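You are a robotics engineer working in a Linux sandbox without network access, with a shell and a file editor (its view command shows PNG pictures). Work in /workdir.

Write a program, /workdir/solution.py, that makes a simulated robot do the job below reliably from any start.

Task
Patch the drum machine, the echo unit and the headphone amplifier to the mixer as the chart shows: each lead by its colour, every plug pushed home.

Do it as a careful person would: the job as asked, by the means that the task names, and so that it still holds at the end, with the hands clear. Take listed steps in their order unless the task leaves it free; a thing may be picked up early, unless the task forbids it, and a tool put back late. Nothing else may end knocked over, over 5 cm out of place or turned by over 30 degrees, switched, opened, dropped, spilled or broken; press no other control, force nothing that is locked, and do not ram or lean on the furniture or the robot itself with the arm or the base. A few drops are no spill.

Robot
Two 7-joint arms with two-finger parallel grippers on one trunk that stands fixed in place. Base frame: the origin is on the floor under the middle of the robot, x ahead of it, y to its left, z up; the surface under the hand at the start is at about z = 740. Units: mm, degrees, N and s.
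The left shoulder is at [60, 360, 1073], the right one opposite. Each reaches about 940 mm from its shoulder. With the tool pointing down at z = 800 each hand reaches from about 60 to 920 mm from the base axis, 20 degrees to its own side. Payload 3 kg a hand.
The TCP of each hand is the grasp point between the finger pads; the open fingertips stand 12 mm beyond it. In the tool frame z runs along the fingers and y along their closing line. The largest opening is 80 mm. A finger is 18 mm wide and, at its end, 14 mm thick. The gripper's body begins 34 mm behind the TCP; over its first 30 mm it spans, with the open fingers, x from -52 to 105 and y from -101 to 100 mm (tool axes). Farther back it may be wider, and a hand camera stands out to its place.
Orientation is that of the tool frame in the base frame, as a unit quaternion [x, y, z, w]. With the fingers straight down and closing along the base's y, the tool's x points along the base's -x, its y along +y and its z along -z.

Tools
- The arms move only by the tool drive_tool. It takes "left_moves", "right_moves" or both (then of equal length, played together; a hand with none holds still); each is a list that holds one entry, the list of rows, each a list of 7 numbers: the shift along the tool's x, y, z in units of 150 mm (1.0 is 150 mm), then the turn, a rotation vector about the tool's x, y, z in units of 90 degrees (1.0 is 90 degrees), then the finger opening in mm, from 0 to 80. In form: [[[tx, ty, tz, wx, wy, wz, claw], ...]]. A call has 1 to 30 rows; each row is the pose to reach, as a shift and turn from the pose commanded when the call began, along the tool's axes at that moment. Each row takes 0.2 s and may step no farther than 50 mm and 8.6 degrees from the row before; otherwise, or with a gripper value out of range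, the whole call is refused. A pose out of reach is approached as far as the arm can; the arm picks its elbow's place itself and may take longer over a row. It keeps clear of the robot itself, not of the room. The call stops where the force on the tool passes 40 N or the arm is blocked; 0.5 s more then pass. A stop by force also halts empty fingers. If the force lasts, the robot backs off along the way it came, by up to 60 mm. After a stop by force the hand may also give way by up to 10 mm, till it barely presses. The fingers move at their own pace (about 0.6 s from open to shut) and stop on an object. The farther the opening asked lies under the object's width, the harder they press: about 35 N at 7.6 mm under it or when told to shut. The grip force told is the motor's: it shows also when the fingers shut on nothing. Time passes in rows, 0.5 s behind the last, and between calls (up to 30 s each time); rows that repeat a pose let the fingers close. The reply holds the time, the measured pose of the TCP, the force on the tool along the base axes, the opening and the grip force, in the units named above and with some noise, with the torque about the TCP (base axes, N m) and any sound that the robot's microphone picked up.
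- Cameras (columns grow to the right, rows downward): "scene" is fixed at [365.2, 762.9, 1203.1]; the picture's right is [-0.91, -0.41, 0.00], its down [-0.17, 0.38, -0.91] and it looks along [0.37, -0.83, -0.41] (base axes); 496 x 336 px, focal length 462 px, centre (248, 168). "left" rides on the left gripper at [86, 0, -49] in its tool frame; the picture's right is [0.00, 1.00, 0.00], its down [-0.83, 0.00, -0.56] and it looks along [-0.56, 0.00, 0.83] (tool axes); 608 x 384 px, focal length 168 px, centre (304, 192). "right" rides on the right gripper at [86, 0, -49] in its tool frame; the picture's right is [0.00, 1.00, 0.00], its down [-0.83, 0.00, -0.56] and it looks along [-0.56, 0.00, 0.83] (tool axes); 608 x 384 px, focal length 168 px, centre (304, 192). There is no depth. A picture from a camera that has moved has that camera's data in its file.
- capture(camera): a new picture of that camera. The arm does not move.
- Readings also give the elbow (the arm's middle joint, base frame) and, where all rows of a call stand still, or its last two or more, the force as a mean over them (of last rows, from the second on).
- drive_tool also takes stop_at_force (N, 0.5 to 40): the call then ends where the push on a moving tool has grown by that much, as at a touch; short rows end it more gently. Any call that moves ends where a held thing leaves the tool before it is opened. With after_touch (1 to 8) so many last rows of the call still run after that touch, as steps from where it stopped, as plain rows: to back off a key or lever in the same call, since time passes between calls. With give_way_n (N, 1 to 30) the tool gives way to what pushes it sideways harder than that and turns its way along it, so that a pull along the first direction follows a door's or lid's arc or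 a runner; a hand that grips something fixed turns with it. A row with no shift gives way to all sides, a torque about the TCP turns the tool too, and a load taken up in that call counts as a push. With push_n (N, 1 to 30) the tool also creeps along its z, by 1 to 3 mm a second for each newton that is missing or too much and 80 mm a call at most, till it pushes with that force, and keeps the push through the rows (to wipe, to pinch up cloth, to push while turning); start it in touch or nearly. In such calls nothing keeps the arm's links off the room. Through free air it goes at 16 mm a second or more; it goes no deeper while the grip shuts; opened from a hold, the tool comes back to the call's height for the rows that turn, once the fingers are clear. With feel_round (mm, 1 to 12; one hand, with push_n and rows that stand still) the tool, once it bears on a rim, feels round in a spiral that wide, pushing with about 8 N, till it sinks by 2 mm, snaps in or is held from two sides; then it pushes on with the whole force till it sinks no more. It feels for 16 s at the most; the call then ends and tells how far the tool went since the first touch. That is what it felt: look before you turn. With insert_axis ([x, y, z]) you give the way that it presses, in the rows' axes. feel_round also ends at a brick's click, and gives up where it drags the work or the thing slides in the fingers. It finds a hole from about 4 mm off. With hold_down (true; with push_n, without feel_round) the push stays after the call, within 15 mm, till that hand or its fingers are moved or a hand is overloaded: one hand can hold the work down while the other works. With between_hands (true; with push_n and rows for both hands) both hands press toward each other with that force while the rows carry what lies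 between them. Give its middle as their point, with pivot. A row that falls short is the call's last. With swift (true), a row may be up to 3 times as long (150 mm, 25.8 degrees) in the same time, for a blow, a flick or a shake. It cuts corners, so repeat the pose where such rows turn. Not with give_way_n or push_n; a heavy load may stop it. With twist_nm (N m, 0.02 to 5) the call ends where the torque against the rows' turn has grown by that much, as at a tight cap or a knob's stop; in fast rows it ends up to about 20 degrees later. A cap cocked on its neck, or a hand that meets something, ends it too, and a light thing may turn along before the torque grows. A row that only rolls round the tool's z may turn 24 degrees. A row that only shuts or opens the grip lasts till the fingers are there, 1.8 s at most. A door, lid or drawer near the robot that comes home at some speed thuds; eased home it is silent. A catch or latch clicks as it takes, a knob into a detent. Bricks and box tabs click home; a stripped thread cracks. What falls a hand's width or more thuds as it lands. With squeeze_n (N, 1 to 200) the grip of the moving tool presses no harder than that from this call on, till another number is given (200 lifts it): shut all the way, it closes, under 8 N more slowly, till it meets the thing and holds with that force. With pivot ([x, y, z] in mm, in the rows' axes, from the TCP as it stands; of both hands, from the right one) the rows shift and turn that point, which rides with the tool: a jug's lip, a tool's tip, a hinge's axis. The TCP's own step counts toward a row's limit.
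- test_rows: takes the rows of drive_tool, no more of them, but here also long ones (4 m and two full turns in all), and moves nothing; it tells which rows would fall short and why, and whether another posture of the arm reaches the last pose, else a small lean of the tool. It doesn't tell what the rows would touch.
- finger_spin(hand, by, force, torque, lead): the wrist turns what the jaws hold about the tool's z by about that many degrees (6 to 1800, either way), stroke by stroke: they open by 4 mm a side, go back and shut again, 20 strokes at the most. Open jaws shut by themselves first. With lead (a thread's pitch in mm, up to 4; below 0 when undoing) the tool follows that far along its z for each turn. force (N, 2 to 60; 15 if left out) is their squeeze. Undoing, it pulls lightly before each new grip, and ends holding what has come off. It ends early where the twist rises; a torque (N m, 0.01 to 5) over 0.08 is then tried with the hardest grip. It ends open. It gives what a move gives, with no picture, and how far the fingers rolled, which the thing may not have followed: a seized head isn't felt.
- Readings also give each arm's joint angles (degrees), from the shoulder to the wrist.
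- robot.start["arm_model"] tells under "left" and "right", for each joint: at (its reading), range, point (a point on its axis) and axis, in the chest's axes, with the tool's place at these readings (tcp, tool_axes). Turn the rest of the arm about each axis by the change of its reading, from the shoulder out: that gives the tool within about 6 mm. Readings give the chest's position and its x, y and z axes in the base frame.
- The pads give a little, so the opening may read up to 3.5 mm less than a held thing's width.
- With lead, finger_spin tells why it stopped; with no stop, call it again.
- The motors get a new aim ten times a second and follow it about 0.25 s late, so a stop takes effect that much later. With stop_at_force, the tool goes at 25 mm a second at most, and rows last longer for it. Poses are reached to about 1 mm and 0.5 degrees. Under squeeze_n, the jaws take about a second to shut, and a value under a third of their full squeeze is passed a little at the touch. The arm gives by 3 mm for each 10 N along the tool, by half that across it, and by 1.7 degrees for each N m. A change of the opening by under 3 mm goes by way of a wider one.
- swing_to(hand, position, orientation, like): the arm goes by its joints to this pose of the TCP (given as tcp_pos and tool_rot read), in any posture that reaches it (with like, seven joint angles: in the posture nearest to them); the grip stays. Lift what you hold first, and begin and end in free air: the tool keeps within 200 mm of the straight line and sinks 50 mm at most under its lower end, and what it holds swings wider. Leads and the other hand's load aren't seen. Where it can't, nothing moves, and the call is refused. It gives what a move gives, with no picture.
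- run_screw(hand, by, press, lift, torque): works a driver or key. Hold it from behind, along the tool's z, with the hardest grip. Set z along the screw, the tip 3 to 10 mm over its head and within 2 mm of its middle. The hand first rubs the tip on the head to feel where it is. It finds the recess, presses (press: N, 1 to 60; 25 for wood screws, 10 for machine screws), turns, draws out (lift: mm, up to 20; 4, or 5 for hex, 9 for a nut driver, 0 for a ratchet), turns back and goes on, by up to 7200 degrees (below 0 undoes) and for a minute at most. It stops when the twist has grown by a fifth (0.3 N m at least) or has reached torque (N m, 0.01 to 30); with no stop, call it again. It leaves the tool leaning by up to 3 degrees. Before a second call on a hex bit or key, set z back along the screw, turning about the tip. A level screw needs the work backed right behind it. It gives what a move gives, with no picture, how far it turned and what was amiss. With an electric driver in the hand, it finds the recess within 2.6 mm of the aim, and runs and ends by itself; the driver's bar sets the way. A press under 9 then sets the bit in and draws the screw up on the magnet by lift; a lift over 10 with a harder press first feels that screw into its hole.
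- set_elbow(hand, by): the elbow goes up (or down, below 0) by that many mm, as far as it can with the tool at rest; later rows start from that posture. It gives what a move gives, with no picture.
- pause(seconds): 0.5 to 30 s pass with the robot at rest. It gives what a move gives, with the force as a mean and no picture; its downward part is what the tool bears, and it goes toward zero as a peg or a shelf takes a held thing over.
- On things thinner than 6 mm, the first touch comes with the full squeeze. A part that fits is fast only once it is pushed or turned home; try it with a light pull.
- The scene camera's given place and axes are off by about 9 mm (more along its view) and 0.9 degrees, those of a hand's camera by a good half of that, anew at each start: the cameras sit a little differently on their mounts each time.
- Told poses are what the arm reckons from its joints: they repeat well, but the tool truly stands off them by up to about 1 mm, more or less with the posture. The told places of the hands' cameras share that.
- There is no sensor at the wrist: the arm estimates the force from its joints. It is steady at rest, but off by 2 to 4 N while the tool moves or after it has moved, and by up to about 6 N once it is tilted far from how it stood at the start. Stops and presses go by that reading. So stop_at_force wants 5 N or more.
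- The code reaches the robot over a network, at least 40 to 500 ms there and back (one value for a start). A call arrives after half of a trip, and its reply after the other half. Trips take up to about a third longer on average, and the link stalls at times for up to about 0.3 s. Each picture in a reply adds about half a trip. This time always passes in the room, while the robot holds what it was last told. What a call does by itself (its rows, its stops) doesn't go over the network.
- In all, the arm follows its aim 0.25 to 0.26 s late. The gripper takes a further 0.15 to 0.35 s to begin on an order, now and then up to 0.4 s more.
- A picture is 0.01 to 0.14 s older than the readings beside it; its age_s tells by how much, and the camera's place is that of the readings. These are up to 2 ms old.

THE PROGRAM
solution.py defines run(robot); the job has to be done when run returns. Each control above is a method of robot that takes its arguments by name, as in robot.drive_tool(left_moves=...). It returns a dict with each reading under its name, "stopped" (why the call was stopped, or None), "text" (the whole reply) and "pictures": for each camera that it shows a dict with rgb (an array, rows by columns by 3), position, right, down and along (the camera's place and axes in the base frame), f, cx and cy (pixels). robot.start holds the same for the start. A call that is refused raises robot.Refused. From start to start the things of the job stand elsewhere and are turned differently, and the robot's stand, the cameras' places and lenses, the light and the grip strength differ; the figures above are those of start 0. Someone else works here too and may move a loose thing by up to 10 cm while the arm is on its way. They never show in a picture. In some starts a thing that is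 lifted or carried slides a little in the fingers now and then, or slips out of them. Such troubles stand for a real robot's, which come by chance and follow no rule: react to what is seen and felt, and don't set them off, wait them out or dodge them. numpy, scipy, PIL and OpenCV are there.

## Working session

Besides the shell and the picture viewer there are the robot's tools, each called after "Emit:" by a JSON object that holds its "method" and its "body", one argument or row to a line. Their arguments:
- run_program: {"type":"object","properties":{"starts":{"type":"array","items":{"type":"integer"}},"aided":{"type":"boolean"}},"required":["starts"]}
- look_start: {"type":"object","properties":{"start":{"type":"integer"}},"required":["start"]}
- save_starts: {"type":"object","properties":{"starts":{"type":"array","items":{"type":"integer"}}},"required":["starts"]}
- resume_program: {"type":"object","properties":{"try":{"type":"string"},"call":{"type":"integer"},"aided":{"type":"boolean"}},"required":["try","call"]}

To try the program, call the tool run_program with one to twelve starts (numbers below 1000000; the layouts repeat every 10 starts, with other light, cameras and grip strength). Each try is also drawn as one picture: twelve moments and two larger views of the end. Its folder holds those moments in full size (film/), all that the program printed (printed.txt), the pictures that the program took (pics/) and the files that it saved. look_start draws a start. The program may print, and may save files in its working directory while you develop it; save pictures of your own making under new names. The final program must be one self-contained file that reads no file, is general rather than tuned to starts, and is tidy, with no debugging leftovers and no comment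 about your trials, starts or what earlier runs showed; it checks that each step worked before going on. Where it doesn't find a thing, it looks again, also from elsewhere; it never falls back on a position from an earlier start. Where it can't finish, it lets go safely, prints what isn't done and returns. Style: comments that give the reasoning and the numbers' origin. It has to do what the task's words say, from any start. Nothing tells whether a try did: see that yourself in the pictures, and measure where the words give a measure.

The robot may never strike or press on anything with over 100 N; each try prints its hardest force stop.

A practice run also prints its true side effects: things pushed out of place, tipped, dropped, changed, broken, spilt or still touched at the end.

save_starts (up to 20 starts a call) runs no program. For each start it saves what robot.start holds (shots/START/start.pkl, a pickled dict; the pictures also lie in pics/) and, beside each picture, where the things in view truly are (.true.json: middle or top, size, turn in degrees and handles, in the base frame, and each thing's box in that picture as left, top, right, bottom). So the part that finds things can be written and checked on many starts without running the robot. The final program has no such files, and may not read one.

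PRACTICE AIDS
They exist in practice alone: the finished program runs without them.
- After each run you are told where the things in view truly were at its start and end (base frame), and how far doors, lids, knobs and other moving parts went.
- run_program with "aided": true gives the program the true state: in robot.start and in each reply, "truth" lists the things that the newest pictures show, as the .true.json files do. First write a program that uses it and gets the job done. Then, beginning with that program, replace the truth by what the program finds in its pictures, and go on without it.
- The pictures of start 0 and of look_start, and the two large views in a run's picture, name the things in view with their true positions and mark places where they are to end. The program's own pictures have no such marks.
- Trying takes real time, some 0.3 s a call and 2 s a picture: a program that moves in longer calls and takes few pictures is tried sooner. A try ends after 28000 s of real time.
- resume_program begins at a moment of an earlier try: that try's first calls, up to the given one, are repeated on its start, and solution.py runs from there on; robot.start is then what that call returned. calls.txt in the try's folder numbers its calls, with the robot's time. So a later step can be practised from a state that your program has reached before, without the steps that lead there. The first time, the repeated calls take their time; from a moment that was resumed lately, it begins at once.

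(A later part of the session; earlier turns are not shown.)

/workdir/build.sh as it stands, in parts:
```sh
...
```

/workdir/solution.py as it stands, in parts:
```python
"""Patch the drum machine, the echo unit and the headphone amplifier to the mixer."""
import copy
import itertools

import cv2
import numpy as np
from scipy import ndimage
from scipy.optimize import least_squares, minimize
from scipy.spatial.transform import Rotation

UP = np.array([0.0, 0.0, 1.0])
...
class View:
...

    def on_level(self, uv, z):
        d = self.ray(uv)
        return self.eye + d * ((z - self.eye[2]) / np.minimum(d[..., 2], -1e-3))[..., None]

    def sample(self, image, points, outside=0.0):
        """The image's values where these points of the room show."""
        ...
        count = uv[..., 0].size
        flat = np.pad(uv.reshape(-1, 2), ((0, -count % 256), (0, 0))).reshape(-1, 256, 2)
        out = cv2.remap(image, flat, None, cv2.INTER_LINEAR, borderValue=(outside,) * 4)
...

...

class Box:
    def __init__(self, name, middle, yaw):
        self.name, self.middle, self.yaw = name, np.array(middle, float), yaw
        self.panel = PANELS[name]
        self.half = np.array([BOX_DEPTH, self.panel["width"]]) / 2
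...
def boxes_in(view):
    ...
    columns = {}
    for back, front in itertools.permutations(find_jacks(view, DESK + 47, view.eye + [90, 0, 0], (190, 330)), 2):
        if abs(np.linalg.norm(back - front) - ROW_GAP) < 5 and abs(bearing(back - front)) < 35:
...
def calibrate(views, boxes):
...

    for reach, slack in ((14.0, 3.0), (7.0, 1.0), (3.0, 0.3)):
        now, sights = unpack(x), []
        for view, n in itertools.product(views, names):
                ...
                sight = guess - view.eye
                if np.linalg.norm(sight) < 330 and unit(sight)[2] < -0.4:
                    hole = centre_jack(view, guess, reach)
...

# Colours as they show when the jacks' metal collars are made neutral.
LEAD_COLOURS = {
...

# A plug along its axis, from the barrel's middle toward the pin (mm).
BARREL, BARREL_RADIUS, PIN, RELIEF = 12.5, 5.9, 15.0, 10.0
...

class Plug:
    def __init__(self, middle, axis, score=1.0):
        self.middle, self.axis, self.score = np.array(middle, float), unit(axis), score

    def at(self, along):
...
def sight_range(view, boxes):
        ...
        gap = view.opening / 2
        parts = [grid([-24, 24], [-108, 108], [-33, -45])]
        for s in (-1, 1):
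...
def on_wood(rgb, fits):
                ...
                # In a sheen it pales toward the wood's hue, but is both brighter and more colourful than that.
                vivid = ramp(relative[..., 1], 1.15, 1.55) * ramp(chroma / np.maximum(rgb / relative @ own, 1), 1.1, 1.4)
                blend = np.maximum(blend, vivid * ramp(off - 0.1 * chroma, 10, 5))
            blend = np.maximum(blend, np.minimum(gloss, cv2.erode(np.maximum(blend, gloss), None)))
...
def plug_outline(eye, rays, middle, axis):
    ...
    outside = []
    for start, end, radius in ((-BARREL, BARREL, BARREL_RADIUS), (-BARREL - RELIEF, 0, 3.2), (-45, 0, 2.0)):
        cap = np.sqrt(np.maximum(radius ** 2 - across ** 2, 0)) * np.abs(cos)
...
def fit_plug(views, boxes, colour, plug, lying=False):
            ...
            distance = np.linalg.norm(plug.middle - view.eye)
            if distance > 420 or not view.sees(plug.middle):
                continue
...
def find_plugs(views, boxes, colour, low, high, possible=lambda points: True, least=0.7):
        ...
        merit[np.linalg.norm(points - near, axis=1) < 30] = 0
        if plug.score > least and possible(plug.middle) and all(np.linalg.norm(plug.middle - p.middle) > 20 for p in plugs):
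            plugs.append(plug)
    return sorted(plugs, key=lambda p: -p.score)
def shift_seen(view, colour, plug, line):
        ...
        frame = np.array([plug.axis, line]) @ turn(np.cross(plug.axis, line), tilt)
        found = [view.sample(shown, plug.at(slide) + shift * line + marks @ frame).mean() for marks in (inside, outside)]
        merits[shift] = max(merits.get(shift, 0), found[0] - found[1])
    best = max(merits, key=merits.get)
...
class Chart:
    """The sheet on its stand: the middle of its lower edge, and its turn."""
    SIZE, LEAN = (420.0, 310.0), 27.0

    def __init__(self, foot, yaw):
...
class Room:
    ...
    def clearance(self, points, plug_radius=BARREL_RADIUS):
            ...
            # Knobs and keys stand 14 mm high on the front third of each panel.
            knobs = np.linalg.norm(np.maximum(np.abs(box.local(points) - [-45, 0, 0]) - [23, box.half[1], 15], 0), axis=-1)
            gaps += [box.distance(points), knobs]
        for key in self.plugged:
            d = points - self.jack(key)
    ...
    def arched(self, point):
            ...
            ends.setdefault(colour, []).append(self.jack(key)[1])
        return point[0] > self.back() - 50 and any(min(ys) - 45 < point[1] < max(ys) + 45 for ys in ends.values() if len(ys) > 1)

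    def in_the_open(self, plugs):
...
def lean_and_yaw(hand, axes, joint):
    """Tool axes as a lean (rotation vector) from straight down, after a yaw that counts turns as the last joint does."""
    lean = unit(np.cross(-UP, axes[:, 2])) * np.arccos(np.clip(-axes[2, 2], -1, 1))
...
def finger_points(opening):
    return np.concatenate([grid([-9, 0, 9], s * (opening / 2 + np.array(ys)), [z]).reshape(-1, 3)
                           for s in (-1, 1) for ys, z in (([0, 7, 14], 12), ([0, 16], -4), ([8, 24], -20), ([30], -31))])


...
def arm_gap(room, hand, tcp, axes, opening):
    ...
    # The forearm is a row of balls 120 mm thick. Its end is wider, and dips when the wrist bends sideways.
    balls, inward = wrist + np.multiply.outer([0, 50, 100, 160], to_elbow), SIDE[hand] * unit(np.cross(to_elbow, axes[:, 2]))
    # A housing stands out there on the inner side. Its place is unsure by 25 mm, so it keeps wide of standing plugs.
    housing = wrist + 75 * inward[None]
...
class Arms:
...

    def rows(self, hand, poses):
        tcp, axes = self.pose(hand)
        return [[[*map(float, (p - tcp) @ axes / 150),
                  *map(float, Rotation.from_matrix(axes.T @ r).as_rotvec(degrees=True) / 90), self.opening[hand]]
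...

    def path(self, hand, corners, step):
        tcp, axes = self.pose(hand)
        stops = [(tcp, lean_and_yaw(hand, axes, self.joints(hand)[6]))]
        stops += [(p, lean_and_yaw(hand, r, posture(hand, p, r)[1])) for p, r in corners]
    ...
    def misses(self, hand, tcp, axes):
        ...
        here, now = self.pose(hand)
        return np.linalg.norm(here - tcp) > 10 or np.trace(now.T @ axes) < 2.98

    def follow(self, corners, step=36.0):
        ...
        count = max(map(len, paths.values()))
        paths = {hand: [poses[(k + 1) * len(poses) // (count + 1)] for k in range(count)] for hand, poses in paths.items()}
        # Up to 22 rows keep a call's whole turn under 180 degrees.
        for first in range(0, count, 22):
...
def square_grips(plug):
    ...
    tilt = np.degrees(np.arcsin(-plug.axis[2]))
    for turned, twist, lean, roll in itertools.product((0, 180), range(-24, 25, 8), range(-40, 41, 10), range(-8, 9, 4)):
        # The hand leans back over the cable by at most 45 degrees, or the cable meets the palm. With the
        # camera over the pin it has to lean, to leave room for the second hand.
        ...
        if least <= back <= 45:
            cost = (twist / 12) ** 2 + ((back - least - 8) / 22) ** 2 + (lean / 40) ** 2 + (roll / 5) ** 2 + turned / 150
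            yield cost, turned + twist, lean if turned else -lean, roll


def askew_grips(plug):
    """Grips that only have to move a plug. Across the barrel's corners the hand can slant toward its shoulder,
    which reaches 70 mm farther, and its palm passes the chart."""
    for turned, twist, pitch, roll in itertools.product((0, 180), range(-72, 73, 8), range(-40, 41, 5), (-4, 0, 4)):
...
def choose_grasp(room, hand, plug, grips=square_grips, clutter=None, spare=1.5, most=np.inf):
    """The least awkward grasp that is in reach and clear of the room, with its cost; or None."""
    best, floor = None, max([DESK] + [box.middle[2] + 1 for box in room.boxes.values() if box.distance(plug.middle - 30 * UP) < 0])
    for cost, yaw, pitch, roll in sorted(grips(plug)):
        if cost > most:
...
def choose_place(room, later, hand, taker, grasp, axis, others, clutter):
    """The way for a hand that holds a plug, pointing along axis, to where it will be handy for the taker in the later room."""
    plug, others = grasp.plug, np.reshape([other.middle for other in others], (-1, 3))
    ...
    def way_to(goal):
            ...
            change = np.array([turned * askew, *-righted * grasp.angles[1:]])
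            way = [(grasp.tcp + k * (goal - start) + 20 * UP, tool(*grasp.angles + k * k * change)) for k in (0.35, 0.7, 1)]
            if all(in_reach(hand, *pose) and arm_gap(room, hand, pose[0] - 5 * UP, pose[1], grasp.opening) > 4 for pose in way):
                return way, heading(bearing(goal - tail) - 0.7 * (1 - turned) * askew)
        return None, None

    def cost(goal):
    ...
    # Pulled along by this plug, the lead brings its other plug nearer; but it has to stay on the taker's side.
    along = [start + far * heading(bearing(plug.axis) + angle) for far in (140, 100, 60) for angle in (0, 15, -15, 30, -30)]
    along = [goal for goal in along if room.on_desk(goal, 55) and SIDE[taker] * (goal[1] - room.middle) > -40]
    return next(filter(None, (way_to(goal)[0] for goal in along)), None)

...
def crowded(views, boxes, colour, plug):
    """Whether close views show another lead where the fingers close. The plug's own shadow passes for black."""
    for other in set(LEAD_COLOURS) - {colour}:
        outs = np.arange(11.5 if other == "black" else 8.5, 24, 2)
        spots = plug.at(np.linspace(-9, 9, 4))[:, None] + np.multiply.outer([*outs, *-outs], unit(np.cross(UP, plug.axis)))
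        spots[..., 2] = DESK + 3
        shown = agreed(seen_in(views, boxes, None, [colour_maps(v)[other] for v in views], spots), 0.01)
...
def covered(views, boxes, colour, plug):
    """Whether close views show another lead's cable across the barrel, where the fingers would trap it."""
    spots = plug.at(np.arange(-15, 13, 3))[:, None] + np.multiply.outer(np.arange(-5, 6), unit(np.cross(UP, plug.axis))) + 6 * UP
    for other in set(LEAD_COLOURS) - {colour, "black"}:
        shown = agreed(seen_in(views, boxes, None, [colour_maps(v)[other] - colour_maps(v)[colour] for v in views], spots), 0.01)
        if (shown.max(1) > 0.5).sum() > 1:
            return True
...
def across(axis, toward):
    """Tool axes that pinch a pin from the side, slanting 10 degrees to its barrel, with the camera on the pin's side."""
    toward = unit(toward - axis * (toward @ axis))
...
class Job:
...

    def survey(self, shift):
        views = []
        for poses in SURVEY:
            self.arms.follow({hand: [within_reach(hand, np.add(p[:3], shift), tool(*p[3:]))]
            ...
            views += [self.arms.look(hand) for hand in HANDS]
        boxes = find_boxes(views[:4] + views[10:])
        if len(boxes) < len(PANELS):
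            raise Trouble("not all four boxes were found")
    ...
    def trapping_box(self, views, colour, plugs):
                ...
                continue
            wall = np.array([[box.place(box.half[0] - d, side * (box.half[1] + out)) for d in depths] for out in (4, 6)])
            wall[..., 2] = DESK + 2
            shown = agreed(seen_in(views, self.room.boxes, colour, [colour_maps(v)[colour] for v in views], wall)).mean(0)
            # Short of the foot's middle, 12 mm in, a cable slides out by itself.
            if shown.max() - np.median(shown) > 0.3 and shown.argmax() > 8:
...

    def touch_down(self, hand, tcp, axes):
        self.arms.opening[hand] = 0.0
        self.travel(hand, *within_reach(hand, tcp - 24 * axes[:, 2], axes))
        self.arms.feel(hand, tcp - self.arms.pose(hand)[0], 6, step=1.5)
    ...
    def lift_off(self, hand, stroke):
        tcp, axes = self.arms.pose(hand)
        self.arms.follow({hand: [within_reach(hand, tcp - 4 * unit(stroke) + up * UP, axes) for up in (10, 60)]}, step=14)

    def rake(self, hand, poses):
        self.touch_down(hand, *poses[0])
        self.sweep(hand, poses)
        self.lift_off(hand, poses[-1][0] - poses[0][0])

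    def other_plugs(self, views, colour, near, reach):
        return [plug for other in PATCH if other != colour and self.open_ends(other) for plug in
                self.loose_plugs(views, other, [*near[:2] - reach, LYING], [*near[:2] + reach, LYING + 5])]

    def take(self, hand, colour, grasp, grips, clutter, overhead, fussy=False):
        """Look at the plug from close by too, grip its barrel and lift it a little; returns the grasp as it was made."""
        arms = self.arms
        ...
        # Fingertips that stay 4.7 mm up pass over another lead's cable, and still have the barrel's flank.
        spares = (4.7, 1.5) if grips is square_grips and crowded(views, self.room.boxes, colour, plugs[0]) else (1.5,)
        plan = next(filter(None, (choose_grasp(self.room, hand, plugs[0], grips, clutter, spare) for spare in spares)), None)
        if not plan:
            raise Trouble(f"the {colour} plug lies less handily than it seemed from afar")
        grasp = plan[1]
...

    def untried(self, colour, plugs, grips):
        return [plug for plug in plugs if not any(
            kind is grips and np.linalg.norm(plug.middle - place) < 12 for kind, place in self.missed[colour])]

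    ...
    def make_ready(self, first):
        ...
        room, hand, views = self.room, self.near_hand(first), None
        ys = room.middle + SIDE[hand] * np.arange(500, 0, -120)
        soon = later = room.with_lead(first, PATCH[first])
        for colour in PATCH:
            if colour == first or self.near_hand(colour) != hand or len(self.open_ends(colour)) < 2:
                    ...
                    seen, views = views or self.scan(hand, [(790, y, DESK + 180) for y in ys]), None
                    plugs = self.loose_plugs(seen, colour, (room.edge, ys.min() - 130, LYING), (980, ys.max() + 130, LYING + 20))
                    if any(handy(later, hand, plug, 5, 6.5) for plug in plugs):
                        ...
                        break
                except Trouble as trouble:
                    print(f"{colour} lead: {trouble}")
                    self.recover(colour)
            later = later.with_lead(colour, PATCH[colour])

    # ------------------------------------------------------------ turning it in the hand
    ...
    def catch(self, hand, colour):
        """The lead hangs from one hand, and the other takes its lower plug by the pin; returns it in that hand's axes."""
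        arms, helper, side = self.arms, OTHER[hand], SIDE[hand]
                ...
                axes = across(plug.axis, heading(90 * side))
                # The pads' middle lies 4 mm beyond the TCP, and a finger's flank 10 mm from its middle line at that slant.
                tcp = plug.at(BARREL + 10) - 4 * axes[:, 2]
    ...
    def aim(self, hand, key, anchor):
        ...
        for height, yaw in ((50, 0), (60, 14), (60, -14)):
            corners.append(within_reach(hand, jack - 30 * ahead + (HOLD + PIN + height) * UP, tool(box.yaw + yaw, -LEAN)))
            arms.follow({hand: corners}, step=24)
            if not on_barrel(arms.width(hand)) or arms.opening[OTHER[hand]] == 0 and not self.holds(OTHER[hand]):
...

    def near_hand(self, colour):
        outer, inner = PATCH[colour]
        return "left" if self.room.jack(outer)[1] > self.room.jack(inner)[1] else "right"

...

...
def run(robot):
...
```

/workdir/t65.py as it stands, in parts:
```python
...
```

```bash
cd /workdir && cat ed.py && cat > tidy1.py <<'E'
from ed import sub
A,B,C,D,Ee,F,G=[f"src/{n}.py" for n in "a_base b_boxes c_leads d_room e_arms f_grasp g_job".split()]

sub(A,'''"""Patch the drum machine, the echo unit and the headphone amplifier to the mixer."""
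''','''"""Patch the drum machine, the echo unit and the headphone amplifier to the mixer.

The hand cameras first look over the desk; the boxes' jacks then serve to calibrate them. A plug that is picked up
from the desk lies across the fingers, so it is handed to and fro until it is held pin down. The lead then hangs from
that hand while the other catches its second plug, and both go in, each pushed until its jack snaps. Leads that lie
awkwardly, or under a box, are moved first. Last, all panels are looked at for jacks that are still open.

Units are mm, degrees and N; places are in the base frame unless a comment says otherwise.
"""
''')
sub(A,'''    def on_level(self, uv, z):
        d = self.ray(uv)
        return self.eye + d * ((z - self.eye[2]) / np.minimum(d[..., 2], -1e-3))[..., None]

''','')
sub(A,'''        flat = np.pad(uv''','''        # OpenCV wants the places as a picture with sides under 32767.
        flat = np.pad(uv''')

sub(B,'''    for back, front in itertools.permutations(''','''    # The panels stand 45 to 50 mm high and face the robot, give or take 35 degrees.
    for back, front in itertools.permutations(''')
sub(B,'''    for reach, slack in ((14.0, 3.0), (7.0, 1.0), (3.0, 0.3)):
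''','''    # Each round looks for the holes closer to where they should be (mm), and allows them less misfit (pixels).
    for reach, slack in ((14.0, 3.0), (7.0, 1.0), (3.0, 0.3)):
''')
sub(B,'''                if np.linalg.norm(sight) < 330''','''                # From farther off, or at a flatter angle, a hole spans only two pixels.
                if np.linalg.norm(sight) < 330''')

sub(C,'''        parts = [grid([-24, 24]''','''        # The palm, then each finger's tip and root, in the tool's axes and 2 mm larger than they are.
        parts = [grid([-24, 24]''')
sub(C,'''                vivid = ramp(relative[..., 1], 1.15, 1.55) * ramp(chroma / np.maximum(rgb / relative @ own, 1), 1.1, 1.4)
''','''                wood_chroma = np.maximum(rgb / relative @ own, 1)
                vivid = ramp(relative[..., 1], 1.15, 1.55) * ramp(chroma / wood_chroma, 1.1, 1.4)
''')
sub(C,'''    for start, end, radius in ((-BARREL''','''    # Three cylinders: the barrel, the strain relief and the start of the cable.
    for start, end, radius in ((-BARREL''')
sub(C,'''            if distance > 420 or''','''            # Beyond 420 mm a barrel is under five pixels thick.
            if distance > 420 or''')
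sub(C,'''        if plug.score > least and possible(plug.middle) and all(np.linalg.norm(plug.middle - p.middle) > 20 for p in plugs):
''','''        new = all(np.linalg.norm(plug.middle - other.middle) > 20 for other in plugs)
        if new and plug.score > least and possible(plug.middle):
''')
sub(C,'''        found = [view.sample(shown, plug.at(slide) + shift * line + marks @ frame).mean() for marks in (inside, outside)]
''','''        middle = plug.at(slide) + shift * line
        found = [view.sample(shown, middle + marks @ frame).mean() for marks in (inside, outside)]
''')

sub(D,'''    SIZE, LEAN = (420.0, 310.0), 27.0
''','''    SIZE, LEAN = (420.0, 310.0), 27.0  # width and height, and the lean from upright, as measured in the pictures
''')
sub(D,'''            knobs = np.linalg.norm(np.maximum(np.abs(box.local(points) - [-45, 0, 0]) - [23, box.half[1], 15], 0), axis=-1)
            gaps += [box.distance(points), knobs]
''','''            beyond_knobs = np.abs(box.local(points) - [-45, 0, 0]) - [23, box.half[1], 15]
            gaps += [box.distance(points), np.linalg.norm(np.maximum(beyond_knobs, 0), axis=-1)]
''')
sub(D,'''        return point[0] > self.back() - 50 and any(min(ys) - 45 < point[1] < max(ys) + 45 for ys in ends.values() if len(ys) > 1)
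''','''        spans = [sorted(ys) for ys in ends.values() if len(ys) > 1]
        return point[0] > self.back() - 50 and any(low - 45 < point[1] < high + 45 for low, high in spans)
''')

sub(Ee,'''    """Tool axes as a lean (rotation vector) from straight down, after a yaw that counts turns as the last joint does."""''',
 '''    """Tool axes as a lean (rotation vector) from straight down, after a yaw that winds as the last joint does."""''')
sub(Ee,'''    return np.concatenate([grid([-9, 0, 9], s * (opening / 2 + np.array(ys)), [z]).reshape(-1, 3)
                           for s in (-1, 1) for ys, z in (([0, 7, 14], 12), ([0, 16], -4), ([8, 24], -20), ([30], -31))])
''','''    """The fingers' outline in the tool's axes: 18 by 14 mm at the tip, and spreading toward the palm."""
    sections = (([0, 7, 14], 12), ([0, 16], -4), ([8, 24], -20), ([30], -31))
    return np.concatenate([grid([-9, 0, 9], s * (opening / 2 + np.array(ys)), [z]).reshape(-1, 3)
                           for s in (-1, 1) for ys, z in sections])
''')
sub(Ee,'''    balls, inward = wrist + np.multiply.outer([0, 50, 100, 160], to_elbow), SIDE[hand] * unit(np.cross(to_elbow, axes[:, 2]))
''','''    balls = wrist + np.multiply.outer([0, 50, 100, 160], to_elbow)
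    inward = SIDE[hand] * unit(np.cross(to_elbow, axes[:, 2]))
''')
sub(Ee,'''        paths = {hand: [poses[(k + 1) * len(poses) // (count + 1)] for k in range(count)] for hand, poses in paths.items()}
''','''        # The shorter path is spread over as many rows as the longer, so that both hands arrive together.
        paths = {hand: [poses[(k + 1) * len(poses) // (count + 1)] for k in range(count)]
                 for hand, poses in paths.items()}
''')
sub(Ee,'''    def rows(self, hand, poses):
''','''    def rows(self, hand, poses):
        """Poses as rows of drive_tool: along the tool's axes, in units of 150 mm and 90 degrees."""
''')
sub(Ee,'''    def path(self, hand, corners, step):
''','''    def path(self, hand, corners, step):
        """Poses from here through the corners, at most step apart, that keep the last joint off its stops."""
''')
sub(Ee,'''        return np.linalg.norm(here - tcp) > 10 or np.trace(now.T @ axes) < 2.98
''','''        return np.linalg.norm(here - tcp) > 10 or np.trace(now.T @ axes) < 2.98  # 1 + 2 cos(8 degrees)
''')

sub(F,'''    for turned, twist, lean, roll in itertools.product((0, 180), range(-24, 25, 8), range(-40, 41, 10), range(-8, 9, 4)):
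''','''    angles = itertools.product((0, 180), range(-24, 25, 8), range(-40, 41, 10), range(-8, 9, 4))
    for turned, twist, lean, roll in angles:
''')
sub(F,'''            cost = (twist / 12) ** 2 + ((back - least - 8) / 22) ** 2 + (lean / 40) ** 2 + (roll / 5) ** 2 + turned / 150
            yield cost, turned + twist,''','''            cost = (twist / 12) ** 2 + ((back - least - 8) / 22) ** 2 + (lean / 40) ** 2 + (roll / 5) ** 2
            yield cost + turned / 150, turned + twist,''')
sub(F,'''def askew_grips(plug):
    """Grips that only have to move a plug. Across the barrel's corners the hand can slant toward its shoulder,
    which reaches 70 mm farther, and its palm passes the chart."""''','''def askew_grips(_plug):
    """Grips that only have to move a plug, however it lies. Across the barrel's corners the hand can slant toward
    its shoulder, which reaches 70 mm farther, and its palm passes the chart."""''')
sub(F,'''    """The least awkward grasp that is in reach and clear of the room, with its cost; or None."""
    best, floor = None, max([DESK] + [box.middle[2] + 1 for box in room.boxes.values() if box.distance(plug.middle - 30 * UP) < 0])
''','''    """The least awkward grasp that is in reach and 4 mm clear of the room, with its cost; or None.
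    The fingertips stay by spare over the desk, or over the panel that the plug lies on."""
    panels = [box.middle[2] + 1 for box in room.boxes.values() if box.distance(plug.middle - 30 * UP) < 0]
    best, floor = None, max([DESK] + panels)
''')
sub(F,'''    """The way for a hand that holds a plug, pointing along axis, to where it will be handy for the taker in the later room."""''',
'''    """The way for a hand that holds a plug, pointing along axis, to where the plug will be handy for the taker
    in the room as it will later be; or None."""''')
sub(F,'''            way = [(grasp.tcp + k * (goal - start) + 20 * UP, tool(*grasp.angles + k * k * change)) for k in (0.35, 0.7, 1)]
            if all(in_reach(hand, *pose) and arm_gap(room, hand, pose[0] - 5 * UP, pose[1], grasp.opening) > 4 for pose in way):
''','''            way = [(grasp.tcp + k * (goal - start) + 20 * UP, tool(*grasp.angles + k * k * change))
                   for k in (0.35, 0.7, 1)]
            if all(in_reach(hand, tcp, axes) and arm_gap(room, hand, tcp - 5 * UP, axes, grasp.opening) > 4
                   for tcp, axes in way):
''')
sub(F,'''    along = [start + far * heading(bearing(plug.axis) + angle) for far in (140, 100, 60) for angle in (0, 15, -15, 30, -30)]
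''','''    along = [start + far * heading(bearing(plug.axis) + angle)
             for far in (140, 100, 60) for angle in (0, 15, -15, 30, -30)]
''')
sub(F,'''    for other in set(LEAD_COLOURS) - {colour}:
        outs = np.arange(11.5 if other == "black" else 8.5, 24, 2)
        spots = plug.at(np.linspace(-9, 9, 4))[:, None] + np.multiply.outer([*outs, *-outs], unit(np.cross(UP, plug.axis)))
''','''    side = unit(np.cross(UP, plug.axis))
    for other in set(LEAD_COLOURS) - {colour}:
        outs = np.arange(11.5 if other == "black" else 8.5, 24, 2)
        spots = plug.at(np.linspace(-9, 9, 4))[:, None] + np.multiply.outer([*outs, *-outs], side)
''')
sub(F,'''    spots = plug.at(np.arange(-15, 13, 3))[:, None] + np.multiply.outer(np.arange(-5, 6), unit(np.cross(UP, plug.axis))) + 6 * UP
    for other in set(LEAD_COLOURS) - {colour, "black"}:
        shown = agreed(seen_in(views, boxes, None, [colour_maps(v)[other] - colour_maps(v)[colour] for v in views], spots), 0.01)
''','''    side = unit(np.cross(UP, plug.axis))
    spots = plug.at(np.arange(-15, 13, 3))[:, None] + np.multiply.outer(np.arange(-5, 6), side) + 6 * UP
    for other in set(LEAD_COLOURS) - {colour, "black"}:
        images = [colour_maps(v)[other] - colour_maps(v)[colour] for v in views]
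        shown = agreed(seen_in(views, boxes, None, images, spots), 0.01)
''')

sub(G,'''    """Tool axes that pinch a pin from the side, slanting 10 degrees to its barrel, with the camera on the pin's side."""''',
'''    """Tool axes that pinch a pin from the side, slanting 10 degrees to its barrel, the camera on the pin's side."""''')
sub(G,'''            wall = np.array([[box.place(box.half[0] - d, side * (box.half[1] + out)) for d in depths] for out in (4, 6)])
            wall[..., 2] = DESK + 2
            shown = agreed(seen_in(views, self.room.boxes, colour, [colour_maps(v)[colour] for v in views], wall)).mean(0)
''','''            wall = np.array([[box.place(box.half[0] - depth, side * (box.half[1] + out)) for depth in depths]
                             for out in (4, 6)])
            wall[..., 2] = DESK + 2
            images = [colour_maps(v)[colour] for v in views]
            shown = agreed(seen_in(views, self.room.boxes, colour, images, wall)).mean(0)
''')
sub(G,'''        tcp, axes = self.arms.pose(hand)
        self.arms.follow({hand: [within_reach(hand, tcp - 4 * unit(stroke) + up * UP, axes) for up in (10, 60)]}, step=14)
''','''        """Back from what the fingers have pushed, so that they do not take it up with them."""
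        tcp, axes = self.arms.pose(hand)
        way = [within_reach(hand, tcp - 4 * unit(stroke) + up * UP, axes) for up in (10, 60)]
        self.arms.follow({hand: way}, step=14)
''')
sub(G,'''        """Look at the plug from close by too, grip its barrel and lift it a little; returns the grasp as it was made."""''',
'''        """Look at the plug from close by too, grip its barrel and lift it a little; returns the grasp as made."""''')
sub(G,'''        spares = (4.7, 1.5) if grips is square_grips and crowded(views, self.room.boxes, colour, plugs[0]) else (1.5,)
        plan = next(filter(None, (choose_grasp(self.room, hand, plugs[0], grips, clutter, spare) for spare in spares)), None)
''','''        spares = (4.7, 1.5) if grips is square_grips and crowded(views, self.room.boxes, colour, plugs[0]) else (1.5,)
        plans = (choose_grasp(self.room, hand, plugs[0], grips, clutter, spare) for spare in spares)
        plan = next(filter(None, plans), None)
''')
sub(G,'''        ys = room.middle + SIDE[hand] * np.arange(500, 0, -120)
''','''        ys = room.middle + SIDE[hand] * np.arange(500, 0, -120)
        low, high = (room.edge, ys.min() - 130, LYING), (980, ys.max() + 130, LYING + 20)
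''')
sub(G,'''self.loose_plugs(seen, colour, (room.edge, ys.min() - 130, LYING), (980, ys.max() + 130, LYING + 20))''','''self.loose_plugs(seen, colour, low, high)''')
sub(G,'''        """The lead hangs from one hand, and the other takes its lower plug by the pin; returns it in that hand's axes."""''',
'''        """The lead hangs from one hand. The other takes its lower plug by the pin; returns that in its own axes."""''')
sub(G,'''                # The pads' middle lies 4 mm beyond the TCP, and a finger's flank 10 mm from its middle line at that slant.''',
'''                # The pads' middle lies 4 mm beyond the TCP; at that slant a finger's flank is 10 mm from its middle.''')
sub(G,'''            corners.append(within_reach(hand, jack - 30 * ahead + (HOLD + PIN + height) * UP, tool(box.yaw + yaw, -LEAN)))
''','''            hover = jack - 30 * ahead + (HOLD + PIN + height) * UP
            corners.append(within_reach(hand, hover, tool(box.yaw + yaw, -LEAN)))
''')
sub(G,'''        """Patch this lead, or clear the way for that. Look far and wide for it, and be fussy about the grasp, if so told."""''',
'''        """Patch this lead, or clear the way for that. wide: look all over for it. fussy: take only a good grasp."""''')
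sub(G,'''        plans = [choose_grasp(room, hand, plug, square_grips, clutter) for plug in self.untried(colour, plugs, square_grips)]
''','''        plans = [choose_grasp(room, hand, plug, square_grips, clutter)
                 for plug in self.untried(colour, plugs, square_grips)]
''')
sub(G,'''            if all(box.local(tcp)[0] > box.half[0] or abs(box.local(tcp)[1]) > box.half[1] for box in room.boxes.values()):
                x = max(x, room.back() + 45)
            self.regrip(hand, held, [(x, y, DESK + up) for up in (120, 370, 570)], np.array([640.0, 180 * side, DESK + 580]))
''','''            if all(box.local(tcp)[0] > box.half[0] or abs(box.local(tcp)[1]) > box.half[1]
                   for box in room.boxes.values()):
                x = max(x, room.back() + 45)
            # At 580 mm the lead's lower end hangs over the patched leads' loops.
            place = np.array([640.0, 180 * side, DESK + 580])
            self.regrip(hand, held, [(x, y, DESK + up) for up in (120, 370, 570)], place)
''')
E
python tidy1.py && ./build.sh && grep -nE '^.{121,}$' solution.py; grep -n on_level *.py | grep -v solution | head
```

```text
def sub(f,a,b,n=1):
    f='src/'+f if '/' not in f and not f.startswith('z_') else f
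    s=open(f).read(); assert s.count(a)>=1,(f,a); open(f,'w').write(s.replace(a,b,n))
def cut(f,a,b,new):
    f='src/'+f if '/' not in f and not f.startswith('z_') else f
    s=open(f).read(); i=s.index(a); j=s.index(b,i); open(f,'w').write(s[:i]+new+s[j:])
1833 solution.py
tidy1.py:15:sub(A,'''    def on_level(self, uv, z):
```

```bash
cd /workdir && cat > tidy2.py <<'E'
from ed import sub
A,B,C,D,Ee,F,G=[f"src/{n}.py" for n in "a_base b_boxes c_leads d_room e_arms f_grasp g_job".split()]
sub(C,"in the tool's axes and 2 mm larger than they are.","in the tool's axes and a few mm larger than they are.")
sub(B,'''class Box:
''','''class Box:
    """One of the four devices: the middle of its panel, and its turn."""

''')
sub(C,'''class Plug:
''','''class Plug:
    """The middle of a plug's barrel, the way its pin points, and how well it matched the pictures."""

''')
sub(C,'''# Colours as they show when the jacks' metal collars are made neutral.''','''# Colours as they show in the hand cameras when the jacks' metal collars are made neutral.''')
sub(C,'''# A plug along its axis, from the barrel's middle toward the pin (mm).''','''# A plug as measured in close pictures: its barrel's half length and radius, the lengths of pin and strain relief.''')
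sub(G,'''    def survey(self, shift):
''','''    def survey(self, shift):
        """Find the boxes, the chart and the desk's edge, and calibrate the cameras, from SURVEY's poses so shifted."""
''')
sub(G,'''        boxes = find_boxes(views[:4] + views[10:])
''','''        # Each finder takes the views that face what it looks for.
        boxes = find_boxes(views[:4] + views[10:])
''')
sub(G,'''    def touch_down(self, hand, tcp, axes):
''','''    def touch_down(self, hand, tcp, axes):
        """Feel for the desk with the shut fingertips; 6 N is just over the force reading's error."""
''')
sub(G,'''    def rake(self, hand, poses):
''','''    def rake(self, hand, poses):
        """Push a plug or its cable over the desk."""
''')
sub(G,'''    def other_plugs(self, views, colour, near, reach):
''','''    def other_plugs(self, views, colour, near, reach):
        """The other leads' plugs that lie on the desk within reach (x, y) of a place."""
''')
sub(G,'''    def untried(self, colour, plugs, grips):
''','''    def untried(self, colour, plugs, grips):
        """The plugs at which this kind of grip has not failed yet."""
''')
sub(G,'''    def near_hand(self, colour):
''','''    def near_hand(self, colour):
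        """The hand that plugs this lead in: the one on the side of its outer box."""
''')
sub(G,'''    def plug_in(self, hand, colour, key):
''','''    def plug_in(self, hand, colour, key):
        """Put the held plug into its jack; it counts as in only once the jack was heard to snap."""
''')
sub(G,'''            except Trouble as trouble:
                print(f"{colour} lead: {trouble}")
                self.mark("trouble", *HANDS)
                self.recover(colour)
                setbacks''','''            except (Trouble, ValueError) as trouble:  # ValueError: a fit had nothing to go on
                print(f"{colour} lead: {trouble}")
                self.mark("trouble", *HANDS)
                self.recover(colour)
                setbacks''')
sub(G,'''            except Trouble as trouble:
                print(f"Looking over the desk: {trouble}")''','''            except (Trouble, ValueError) as trouble:
                print(f"Looking over the desk: {trouble}")''')
sub(G,'''        for most_steps in (9, 5):
''','''        # A second round takes up what the first gave up on, or what has come out again.
        for most_steps in (9, 5):
''')
sub(G,'''        for shift in ((0, 0, 0), (-25, 45, 25), (-25, -45, 25)):
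''','''        # What is not found at first is looked for again from a little higher and to either side.
        for shift in ((0, 0, 0), (-25, 45, 25), (-25, -45, 25)):
''')
E
python tidy2.py && ./build.sh && grep -nE '^.{121,}$' solution.py; ./build.sh dev; cat tr.py
```

```text
1847 solution.py
1971 solution.py
import sys,re,glob,os
# condensed log: one line per plug_one
for d in sorted(glob.glob(f'runs/{sys.argv[1]}*')):
    out=[];cur=None
    for l in open(d+'/log.txt'):
        l=l.rstrip()
        if l.startswith('== ready'): continue
        if l.startswith('=='):
            m=re.match(r'== (\w+) (.*) wide=(\w)\w+ t=(\d+) c=(\d+) v=(\d+)',l); cur=[f'{m[1][:3]} c{m[5]} v{m[6]}','']; out.append(cur)
        elif cur is None:
            if not l.startswith(' '): out.append(['pre',l[:80]])
        elif l.startswith('  aim'): cur[1]+='|'
        elif l.startswith('  push'): cur[1]+='S' if 'SNAP' in l else 'p'
        elif l.startswith(('  rake','  free_lead','  lay_down')): cur[1]+=' '+l.split()[0]+' '
        elif l.startswith('  track'): cur[1]+=' '+re.sub(' +',' ',l)[:45]+' '
        elif l.startswith('  note run up') and float(l.split()[3])>1: cur[1]+=' plough%.0f '%float(l.split()[3])
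        elif l.startswith('  !'): cur[1]+=l.strip()[:25]
        elif not l.startswith(' '): cur[1]+=' <'+l.split(': ',1)[-1][:70]+'>'
    ok=lambda c: re.fullmatch(r'(\|p{0,2}Sp?){2}( <All eight leads are patched.>)?',c[1])
    print(d[5:], 'clean:',sum(bool(ok(c)) for c in out), 'DONE' if out and 'All eight' in out[-1][1] else 'NOT DONE')
    for b in [' '.join(c) for c in out if not ok(c)][:int(sys.argv[2]) if len(sys.argv)>2 else 99]: print('   ',b[:220])
```

Emit:
{"method": "run_program", "body": {
  "starts": [43,65,46,47,53,57]
}}

```text
start 43: the program ran to its end; ended at 1600 s after 895 calls; force stops 0; side effects: none; picture: runs/041_start43/film.png
truly, at the start (base frame, mm): red patch lead middle [729.0, 273.0, 743.0]; red jack plug middle [704.0, 440.0, 746.0], turned 8.0 degrees; red jack plug middle [753.0, 106.0, 746.0], turned 179.0 degrees; orange patch lead middle [787.0, 228.0, 743.0]; orange jack plug middle [780.0, 397.0, 746.0], turned -178.0 degrees; orange jack plug middle [795.0, 59.0, 746.0], turned 4.0 degrees; yellow patch lead middle [825.0, 245.0, 743.0]; yellow jack plug middle [822.0, 414.0, 746.0], turned -180.0 degrees; yellow jack plug middle [828.0, 76.0, 746.0], turned 2.0 degrees; green patch lead middle [890.0, 248.0, 743.0]; green jack plug middle [909.0, 416.0, 746.0], turned 177.0 degrees; green jack plug middle [871.0, 80.0, 746.0], turned 173.0 degrees; blue patch lead middle [753.0, -259.0, 743.0]; blue jack plug middle [761.0, -91.0, 746.0], turned -3.0 degrees; blue jack plug middle [746.0, -428.0, 746.0], turned -24.0 degrees; purple patch lead middle [778.0, -185.0, 743.0]
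truly, at the end (base frame, mm): red patch lead middle [699.0, 154.0, 885.0]; red jack plug middle [696.0, 209.0, 796.0], turned -91.0 degrees; red jack plug middle [698.0, 90.0, 801.0], turned 139.0 degrees; orange patch lead middle [668.0, 159.0, 882.0]; orange jack plug middle [653.0, 209.0, 796.0], turned -90.0 degrees; orange jack plug middle [655.0, 89.0, 801.0], turned 136.0 degrees; yellow patch lead middle [710.0, 118.0, 882.0]; yellow jack plug middle [697.0, 167.0, 796.0], turned -91.0 degrees; yellow jack plug middle [699.0, 45.0, 801.0], turned 141.0 degrees; green patch lead middle [676.0, 111.0, 840.0]; green jack plug middle [654.0, 167.0, 796.0], turned -88.0 degrees; green jack plug middle [656.0, 44.0, 801.0], turned 136.0 degrees; blue patch lead middle [732.0, -130.0, 870.0]; blue jack plug middle [701.0, -50.0, 801.0], turned 38.0 degrees; blue jack plug middle [697.0, -190.0, 796.0], turned -88.0 degrees; purple patch lead middle [676.0, -127.0, 880.0]
All eight leads are patched.

start 65: the program ran to its end; ended at 1660 s after 920 calls; force stops 0; side effects: none; picture: runs/041_start65/film.png
truly, at the start (base frame, mm): red patch lead middle [747.0, 113.0, 743.0]; red jack plug middle [740.0, 282.0, 746.0], turned -179.0 degrees; red jack plug middle [755.0, -55.0, 746.0], turned -179.0 degrees; orange patch lead middle [782.0, 63.0, 743.0]; orange jack plug middle [779.0, 232.0, 746.0], turned -180.0 degrees; orange jack plug middle [785.0, -106.0, 746.0], turned 2.0 degrees; yellow patch lead middle [828.0, 120.0, 743.0]; yellow jack plug middle [822.0, 289.0, 746.0], turned -179.0 degrees; yellow jack plug middle [835.0, -49.0, 746.0], turned 3.0 degrees; green patch lead middle [877.0, 42.0, 743.0]; green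 jack plug middle [913.0, 207.0, 746.0], turned 171.0 degrees; green jack plug middle [841.0, -123.0, 746.0], turned 167.0 degrees; blue patch lead middle [742.0, -374.0, 743.0]; blue jack plug middle [758.0, -205.0, 746.0], turned -6.0 degrees; blue jack plug middle [726.0, -542.0, 746.0], turned -27.0 degrees; purple patch lead middle [823.0, -275.0, 745.0]
truly, at the end (base frame, mm): red patch lead middle [716.0, 26.0, 878.0]; red jack plug middle [688.0, 75.0, 796.0], turned -92.0 degrees; red jack plug middle [706.0, -53.0, 801.0], turned 138.0 degrees; orange patch lead middle [674.0, 29.0, 878.0]; orange jack plug middle [645.0, 77.0, 796.0], turned -92.0 degrees; orange jack plug middle [663.0, -51.0, 801.0], turned 136.0 degrees; yellow patch lead middle [727.0, -12.0, 862.0]; yellow jack plug middle [686.0, 33.0, 796.0], turned -93.0 degrees; yellow jack plug middle [704.0, -98.0, 801.0], turned 133.0 degrees; green patch lead middle [662.0, -34.0, 886.0]; green jack plug middle [643.0, 35.0, 796.0], turned -93.0 degrees; green jack plug middle [661.0, -96.0, 801.0], turned 140.0 degrees; blue patch lead middle [729.0, -275.0, 871.0]; blue jack plug middle [700.0, -193.0, 801.0], turned 39.0 degrees; blue jack plug middle [697.0, -338.0, 796.0], turned -91.0 degrees; purple patch lead middle [665.0, -261.0, 873.0]
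All eight leads are patched.

start 46: the program ran to its end; ended at 1702 s after 866 calls; force stops 0; side effects: none; picture: runs/041_start46/film.png
truly, at the start (base frame, mm): red patch lead middle [765.0, 168.0, 743.0]; red jack plug middle [765.0, 337.0, 746.0], turned 178.0 degrees; red jack plug middle [766.0, -1.0, 746.0], turned 178.0 degrees; orange patch lead middle [783.0, 88.0, 743.0]; orange jack plug middle [792.0, 257.0, 746.0], turned 176.0 degrees; orange jack plug middle [773.0, -80.0, 746.0], turned -2.0 degrees; yellow patch lead middle [812.0, 189.0, 743.0]; yellow jack plug middle [807.0, 358.0, 746.0], turned -179.0 degrees; yellow jack plug middle [816.0, 20.0, 746.0], turned 3.0 degrees; green patch lead middle [874.0, 150.0, 743.0]; green jack plug middle [874.0, 319.0, 746.0], turned -177.0 degrees; green jack plug middle [873.0, -19.0, 746.0], turned 179.0 degrees; blue patch lead middle [770.0, -332.0, 744.0]; blue jack plug middle [769.0, -163.0, 746.0], turned 26.0 degrees; blue jack plug middle [777.0, -501.0, 746.0], turned -86.0 degrees; purple patch lead middle [799.0, -326.0, 743.0]
truly, at the end (base frame, mm): red patch lead middle [698.0, 55.0, 885.0]; red jack plug middle [699.0, 113.0, 796.0], turned -100.0 degrees; red jack plug middle [697.0, -7.0, 801.0], turned 139.0 degrees; orange patch lead middle [666.0, 60.0, 882.0]; orange jack plug middle [656.0, 119.0, 796.0], turned -99.0 degrees; orange jack plug middle [654.0, -8.0, 801.0], turned 136.0 degrees; yellow patch lead middle [706.0, 17.0, 882.0]; yellow jack plug middle [693.0, 71.0, 796.0], turned -100.0 degrees; yellow jack plug middle [698.0, -52.0, 801.0], turned 138.0 degrees; green patch lead middle [656.0, 5.0, 886.0]; green jack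 plug middle [651.0, 77.0, 796.0], turned -99.0 degrees; green jack plug middle [655.0, -53.0, 801.0], turned 144.0 degrees; blue patch lead middle [727.0, -225.0, 867.0]; blue jack plug middle [700.0, -147.0, 801.0], turned 40.0 degrees; blue jack plug middle [679.0, -285.0, 796.0], turned -85.0 degrees; purple patch lead middle [679.0, -235.0, 863.0]
All eight leads are patched.

start 47: the program ran to its end; ended at 1543 s after 884 calls; force stops 0; side effects: none; picture: runs/041_start47/film.png
truly, at the start (base frame, mm): red patch lead middle [738.0, 54.0, 743.0]; red jack plug middle [725.0, 222.0, 746.0], turned -177.0 degrees; red jack plug middle [752.0, -115.0, 746.0], turned -177.0 degrees; orange patch lead middle [791.0, 71.0, 744.0]; orange jack plug middle [811.0, 237.0, 746.0], turned -126.0 degrees; orange jack plug middle [795.0, -97.0, 746.0], turned -3.0 degrees; yellow patch lead middle [846.0, 72.0, 743.0]; yellow jack plug middle [848.0, 240.0, 746.0], turned 179.0 degrees; yellow jack plug middle [845.0, -98.0, 746.0], turned 1.0 degrees; green patch lead middle [791.0, 141.0, 743.0]; green jack plug middle [770.0, 308.0, 746.0], turned -54.0 degrees; green jack plug middle [817.0, -25.0, 746.0], turned -148.0 degrees; blue patch lead middle [728.0, -418.0, 743.0]; blue jack plug middle [736.0, -249.0, 746.0], turned -3.0 degrees; blue jack plug middle [720.0, -587.0, 746.0], turned -24.0 degrees; purple patch lead middle [787.0, -401.0, 743.0]
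truly, at the end (base frame, mm): red patch lead middle [704.0, 19.0, 881.0]; red jack plug middle [690.0, 62.0, 796.0], turned -88.0 degrees; red jack plug middle [685.0, -55.0, 801.0], turned 143.0 degrees; orange patch lead middle [676.0, 24.0, 862.0]; orange jack plug middle [647.0, 59.0, 796.0], turned -87.0 degrees; orange jack plug middle [642.0, -55.0, 801.0], turned 144.0 degrees; yellow patch lead middle [713.0, -27.0, 877.0]; yellow jack plug middle [693.0, 20.0, 796.0], turned -89.0 degrees; yellow jack plug middle [685.0, -100.0, 801.0], turned 143.0 degrees; green patch lead middle [669.0, -39.0, 847.0]; green jack plug middle [650.0, 17.0, 796.0], turned -87.0 degrees; green jack plug middle [642.0, -100.0, 801.0], turned 143.0 degrees; blue patch lead middle [721.0, -277.0, 863.0]; blue jack plug middle [685.0, -195.0, 801.0], turned 44.0 degrees; blue jack plug middle [685.0, -340.0, 796.0], turned -89.0 degrees; purple patch lead middle [663.0, -271.0, 862.0]
All eight leads are patched.

start 53: the program ran to its end; ended at 1828 s after 990 calls; force stops 0; side effects: none; picture: runs/041_start53/film.png
truly, at the start (base frame, mm): red patch lead middle [729.0, 273.0, 743.0]; red jack plug middle [704.0, 440.0, 746.0], turned 8.0 degrees; red jack plug middle [753.0, 106.0, 746.0], turned 179.0 degrees; orange patch lead middle [787.0, 228.0, 743.0]; orange jack plug middle [780.0, 397.0, 746.0], turned -178.0 degrees; orange jack plug middle [795.0, 59.0, 746.0], turned 4.0 degrees; yellow patch lead middle [825.0, 245.0, 743.0]; yellow jack plug middle [822.0, 414.0, 746.0], turned -180.0 degrees; yellow jack plug middle [828.0, 76.0, 746.0], turned 2.0 degrees; green patch lead middle [890.0, 248.0, 743.0]; green jack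 plug middle [909.0, 416.0, 746.0], turned 177.0 degrees; green jack plug middle [871.0, 80.0, 746.0], turned 173.0 degrees; blue patch lead middle [753.0, -259.0, 743.0]; blue jack plug middle [761.0, -91.0, 746.0], turned -3.0 degrees; blue jack plug middle [746.0, -428.0, 746.0], turned -24.0 degrees; purple patch lead middle [778.0, -185.0, 743.0]
truly, at the end (base frame, mm): red patch lead middle [653.0, 178.0, 879.0]; red jack plug middle [656.0, 258.0, 796.0], turned -101.0 degrees; red jack plug middle [669.0, 99.0, 801.0], turned 146.0 degrees; orange patch lead middle [624.0, 184.0, 881.0]; orange jack plug middle [613.0, 262.0, 796.0], turned -98.0 degrees; orange jack plug middle [626.0, 93.0, 801.0], turned 150.0 degrees; yellow patch lead middle [701.0, 148.0, 847.0]; yellow jack plug middle [652.0, 216.0, 796.0], turned -103.0 degrees; yellow jack plug middle [676.0, 55.0, 801.0], turned 143.0 degrees; green patch lead middle [608.0, 140.0, 878.0]; green jack plug middle [609.0, 220.0, 797.0], turned -98.0 degrees; green jack plug middle [633.0, 48.0, 801.0], turned 9.0 degrees; blue patch lead middle [725.0, -123.0, 869.0]; blue jack plug middle [690.0, -39.0, 801.0], turned 44.0 degrees; blue jack plug middle [697.0, -191.0, 796.0], turned -87.0 degrees; purple patch lead middle [678.0, -131.0, 870.0]
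All eight leads are patched.

start 57: the program ran to its end; ended at 1653 s after 879 calls; force stops 0; side effects: none; picture: runs/041_start57/film.png
truly, at the start (base frame, mm): red jack plug middle [725.0, 222.0, 746.0], turned -177.0 degrees; orange patch lead middle [791.0, 72.0, 744.0]; orange jack plug middle [811.0, 237.0, 746.0], turned -126.0 degrees; orange jack plug middle [795.0, -97.0, 746.0], turned -3.0 degrees; yellow patch lead middle [846.0, 72.0, 743.0]; yellow jack plug middle [848.0, 241.0, 746.0], turned 179.0 degrees; yellow jack plug middle [845.0, -97.0, 746.0], turned 1.0 degrees; green patch lead middle [791.0, 141.0, 743.0]; green jack plug middle [770.0, 308.0, 746.0], turned -54.0 degrees; green jack plug middle [817.0, -25.0, 746.0], turned -148.0 degrees; blue patch lead middle [728.0, -418.0, 743.0]; blue jack plug middle [736.0, -249.0, 746.0], turned -3.0 degrees; blue jack plug middle [721.0, -586.0, 746.0], turned -24.0 degrees; purple patch lead middle [787.0, -401.0, 743.0]; purple jack plug middle [801.0, -232.0, 746.0], turned 12.0 degrees; purple jack plug middle [774.0, -569.0, 746.0], turned -3.0 degrees
truly, at the end (base frame, mm): red patch lead middle [698.0, 16.0, 884.0]; red jack plug middle [690.0, 62.0, 796.0], turned -89.0 degrees; red jack plug middle [685.0, -55.0, 801.0], turned 137.0 degrees; orange patch lead middle [667.0, 14.0, 875.0]; orange jack plug middle [647.0, 60.0, 796.0], turned -88.0 degrees; orange jack plug middle [642.0, -55.0, 801.0], turned 135.0 degrees; yellow patch lead middle [708.0, -29.0, 880.0]; yellow jack plug middle [693.0, 20.0, 796.0], turned -88.0 degrees; yellow jack plug middle [685.0, -100.0, 801.0], turned 134.0 degrees; green patch lead middle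 [646.0, -43.0, 842.0]; green jack plug middle [650.0, 17.0, 796.0], turned -87.0 degrees; green jack plug middle [642.0, -100.0, 801.0], turned 144.0 degrees; blue patch lead middle [724.0, -279.0, 840.0]; blue jack plug middle [685.0, -195.0, 801.0], turned 40.0 degrees; blue jack plug middle [685.0, -340.0, 796.0], turned -89.0 degrees; purple patch lead middle [671.0, -281.0, 867.0]
All eight leads are patched.
```

```bash
cd /workdir && python tr.py 041; python t65.py 041 | tail -60
```

```text
041_start43 clean: 7 DONE
    red c142 v40 |  track drum machine [-3.2 2.8 0. 2.1] pSp|pS
    gre c352 v73 
041_start46 clean: 7 DONE
    gre c339 v73 
    blu c465 v98  plough40 |pS|pSp
041_start47 clean: 7 DONE
    gre c324 v63 |pppS|pS
    bla c750 v134 
041_start53 clean: 4 DONE
    red c142 v40 |  track drum machine [-3. 2.4 0. 2.2] pSp|pS
    ora c245 v59  <the fingers met something beside the orange plug>
    gre c390 v89 
    gre c411 v95 |pSp|pS! pop 933.0 515! thud 937.0 516
    blu c527 v114 |pSp|  track mixer [-15.7 3.9 0. 7.7] pS
    bla c811 v156 |pSp|pS <CH 4 of the mixer is open again>
    gre c923 v178 |pSp <All eight leads are patched.>
041_start57 clean: 7 DONE
    gre c322 v63 |pppS|pS
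    bla c742 v134 
041_start65 clean: 8 DONE
041_start46 red shift 0 [725.1  52.5] [0.4 0.2]
041_start46 blue shift 0 [725.9 -56. ] [-0.4  0.1]
041_start46 black shift 0 [725.5 -54. ] [0. 0.]
041_start47 green shift 0 [725.5  54.6] [0.1 0. ]
041_start47 blue shift 0 [726.  -55.1] [ 0.5 -0.2]
041_start47 purple shift 0 [725.7 -53. ] [-0.4  0.1]
041_start47 black shift 0 [729.9 -49.4] [-0.3  0.1]
041_start53 red shift 0 [724.1  51.4] [0.4 0.1]
041_start53 orange shift 0 [726.8  55.7] [-0.2 -0.1]
041_start53 green shift 0 [729.3  52.6] [-0.6 -0.2]
041_start53 pink shift 0 [724.2 -54.1] [ 0.3 -0.1]
041_start53 purple shift 0 [725.4 -53.6] [-0.3  0. ]
041_start53 black shift 0 [729.  -50.9] [ 0.4 -0.1]
041_start57 yellow shift 0 [726.3  51.6] [0.5 0.1]
041_start57 red shift 0 [725.9  49.7] [0.5 0.1]
041_start57 orange shift 1 [726.8  49.9] [0.2 0.1]
041_start57 green shift 0 [724.7  50.8] [0.2 0. ]
041_start57 black shift 0 [725.8 -55.3] [ 0.4 -0.1]
041_start65 yellow shift 1 [724.1  55.3] [-0.3 -0.1]
041_start65 red shift 0 [724.8  54.8] [0.2 0.1]
041_start65 orange shift 1 [724.5  52.6] [-0.6 -0.1]
041_start65 green shift 0 [723.3  52. ] [-0.1  0. ]
041_start65 pink shift 0 [727.8 -52.2] [0.1 0. ]
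041_start65 purple shift 0 [727.8 -51.9] [0. 0.]
```

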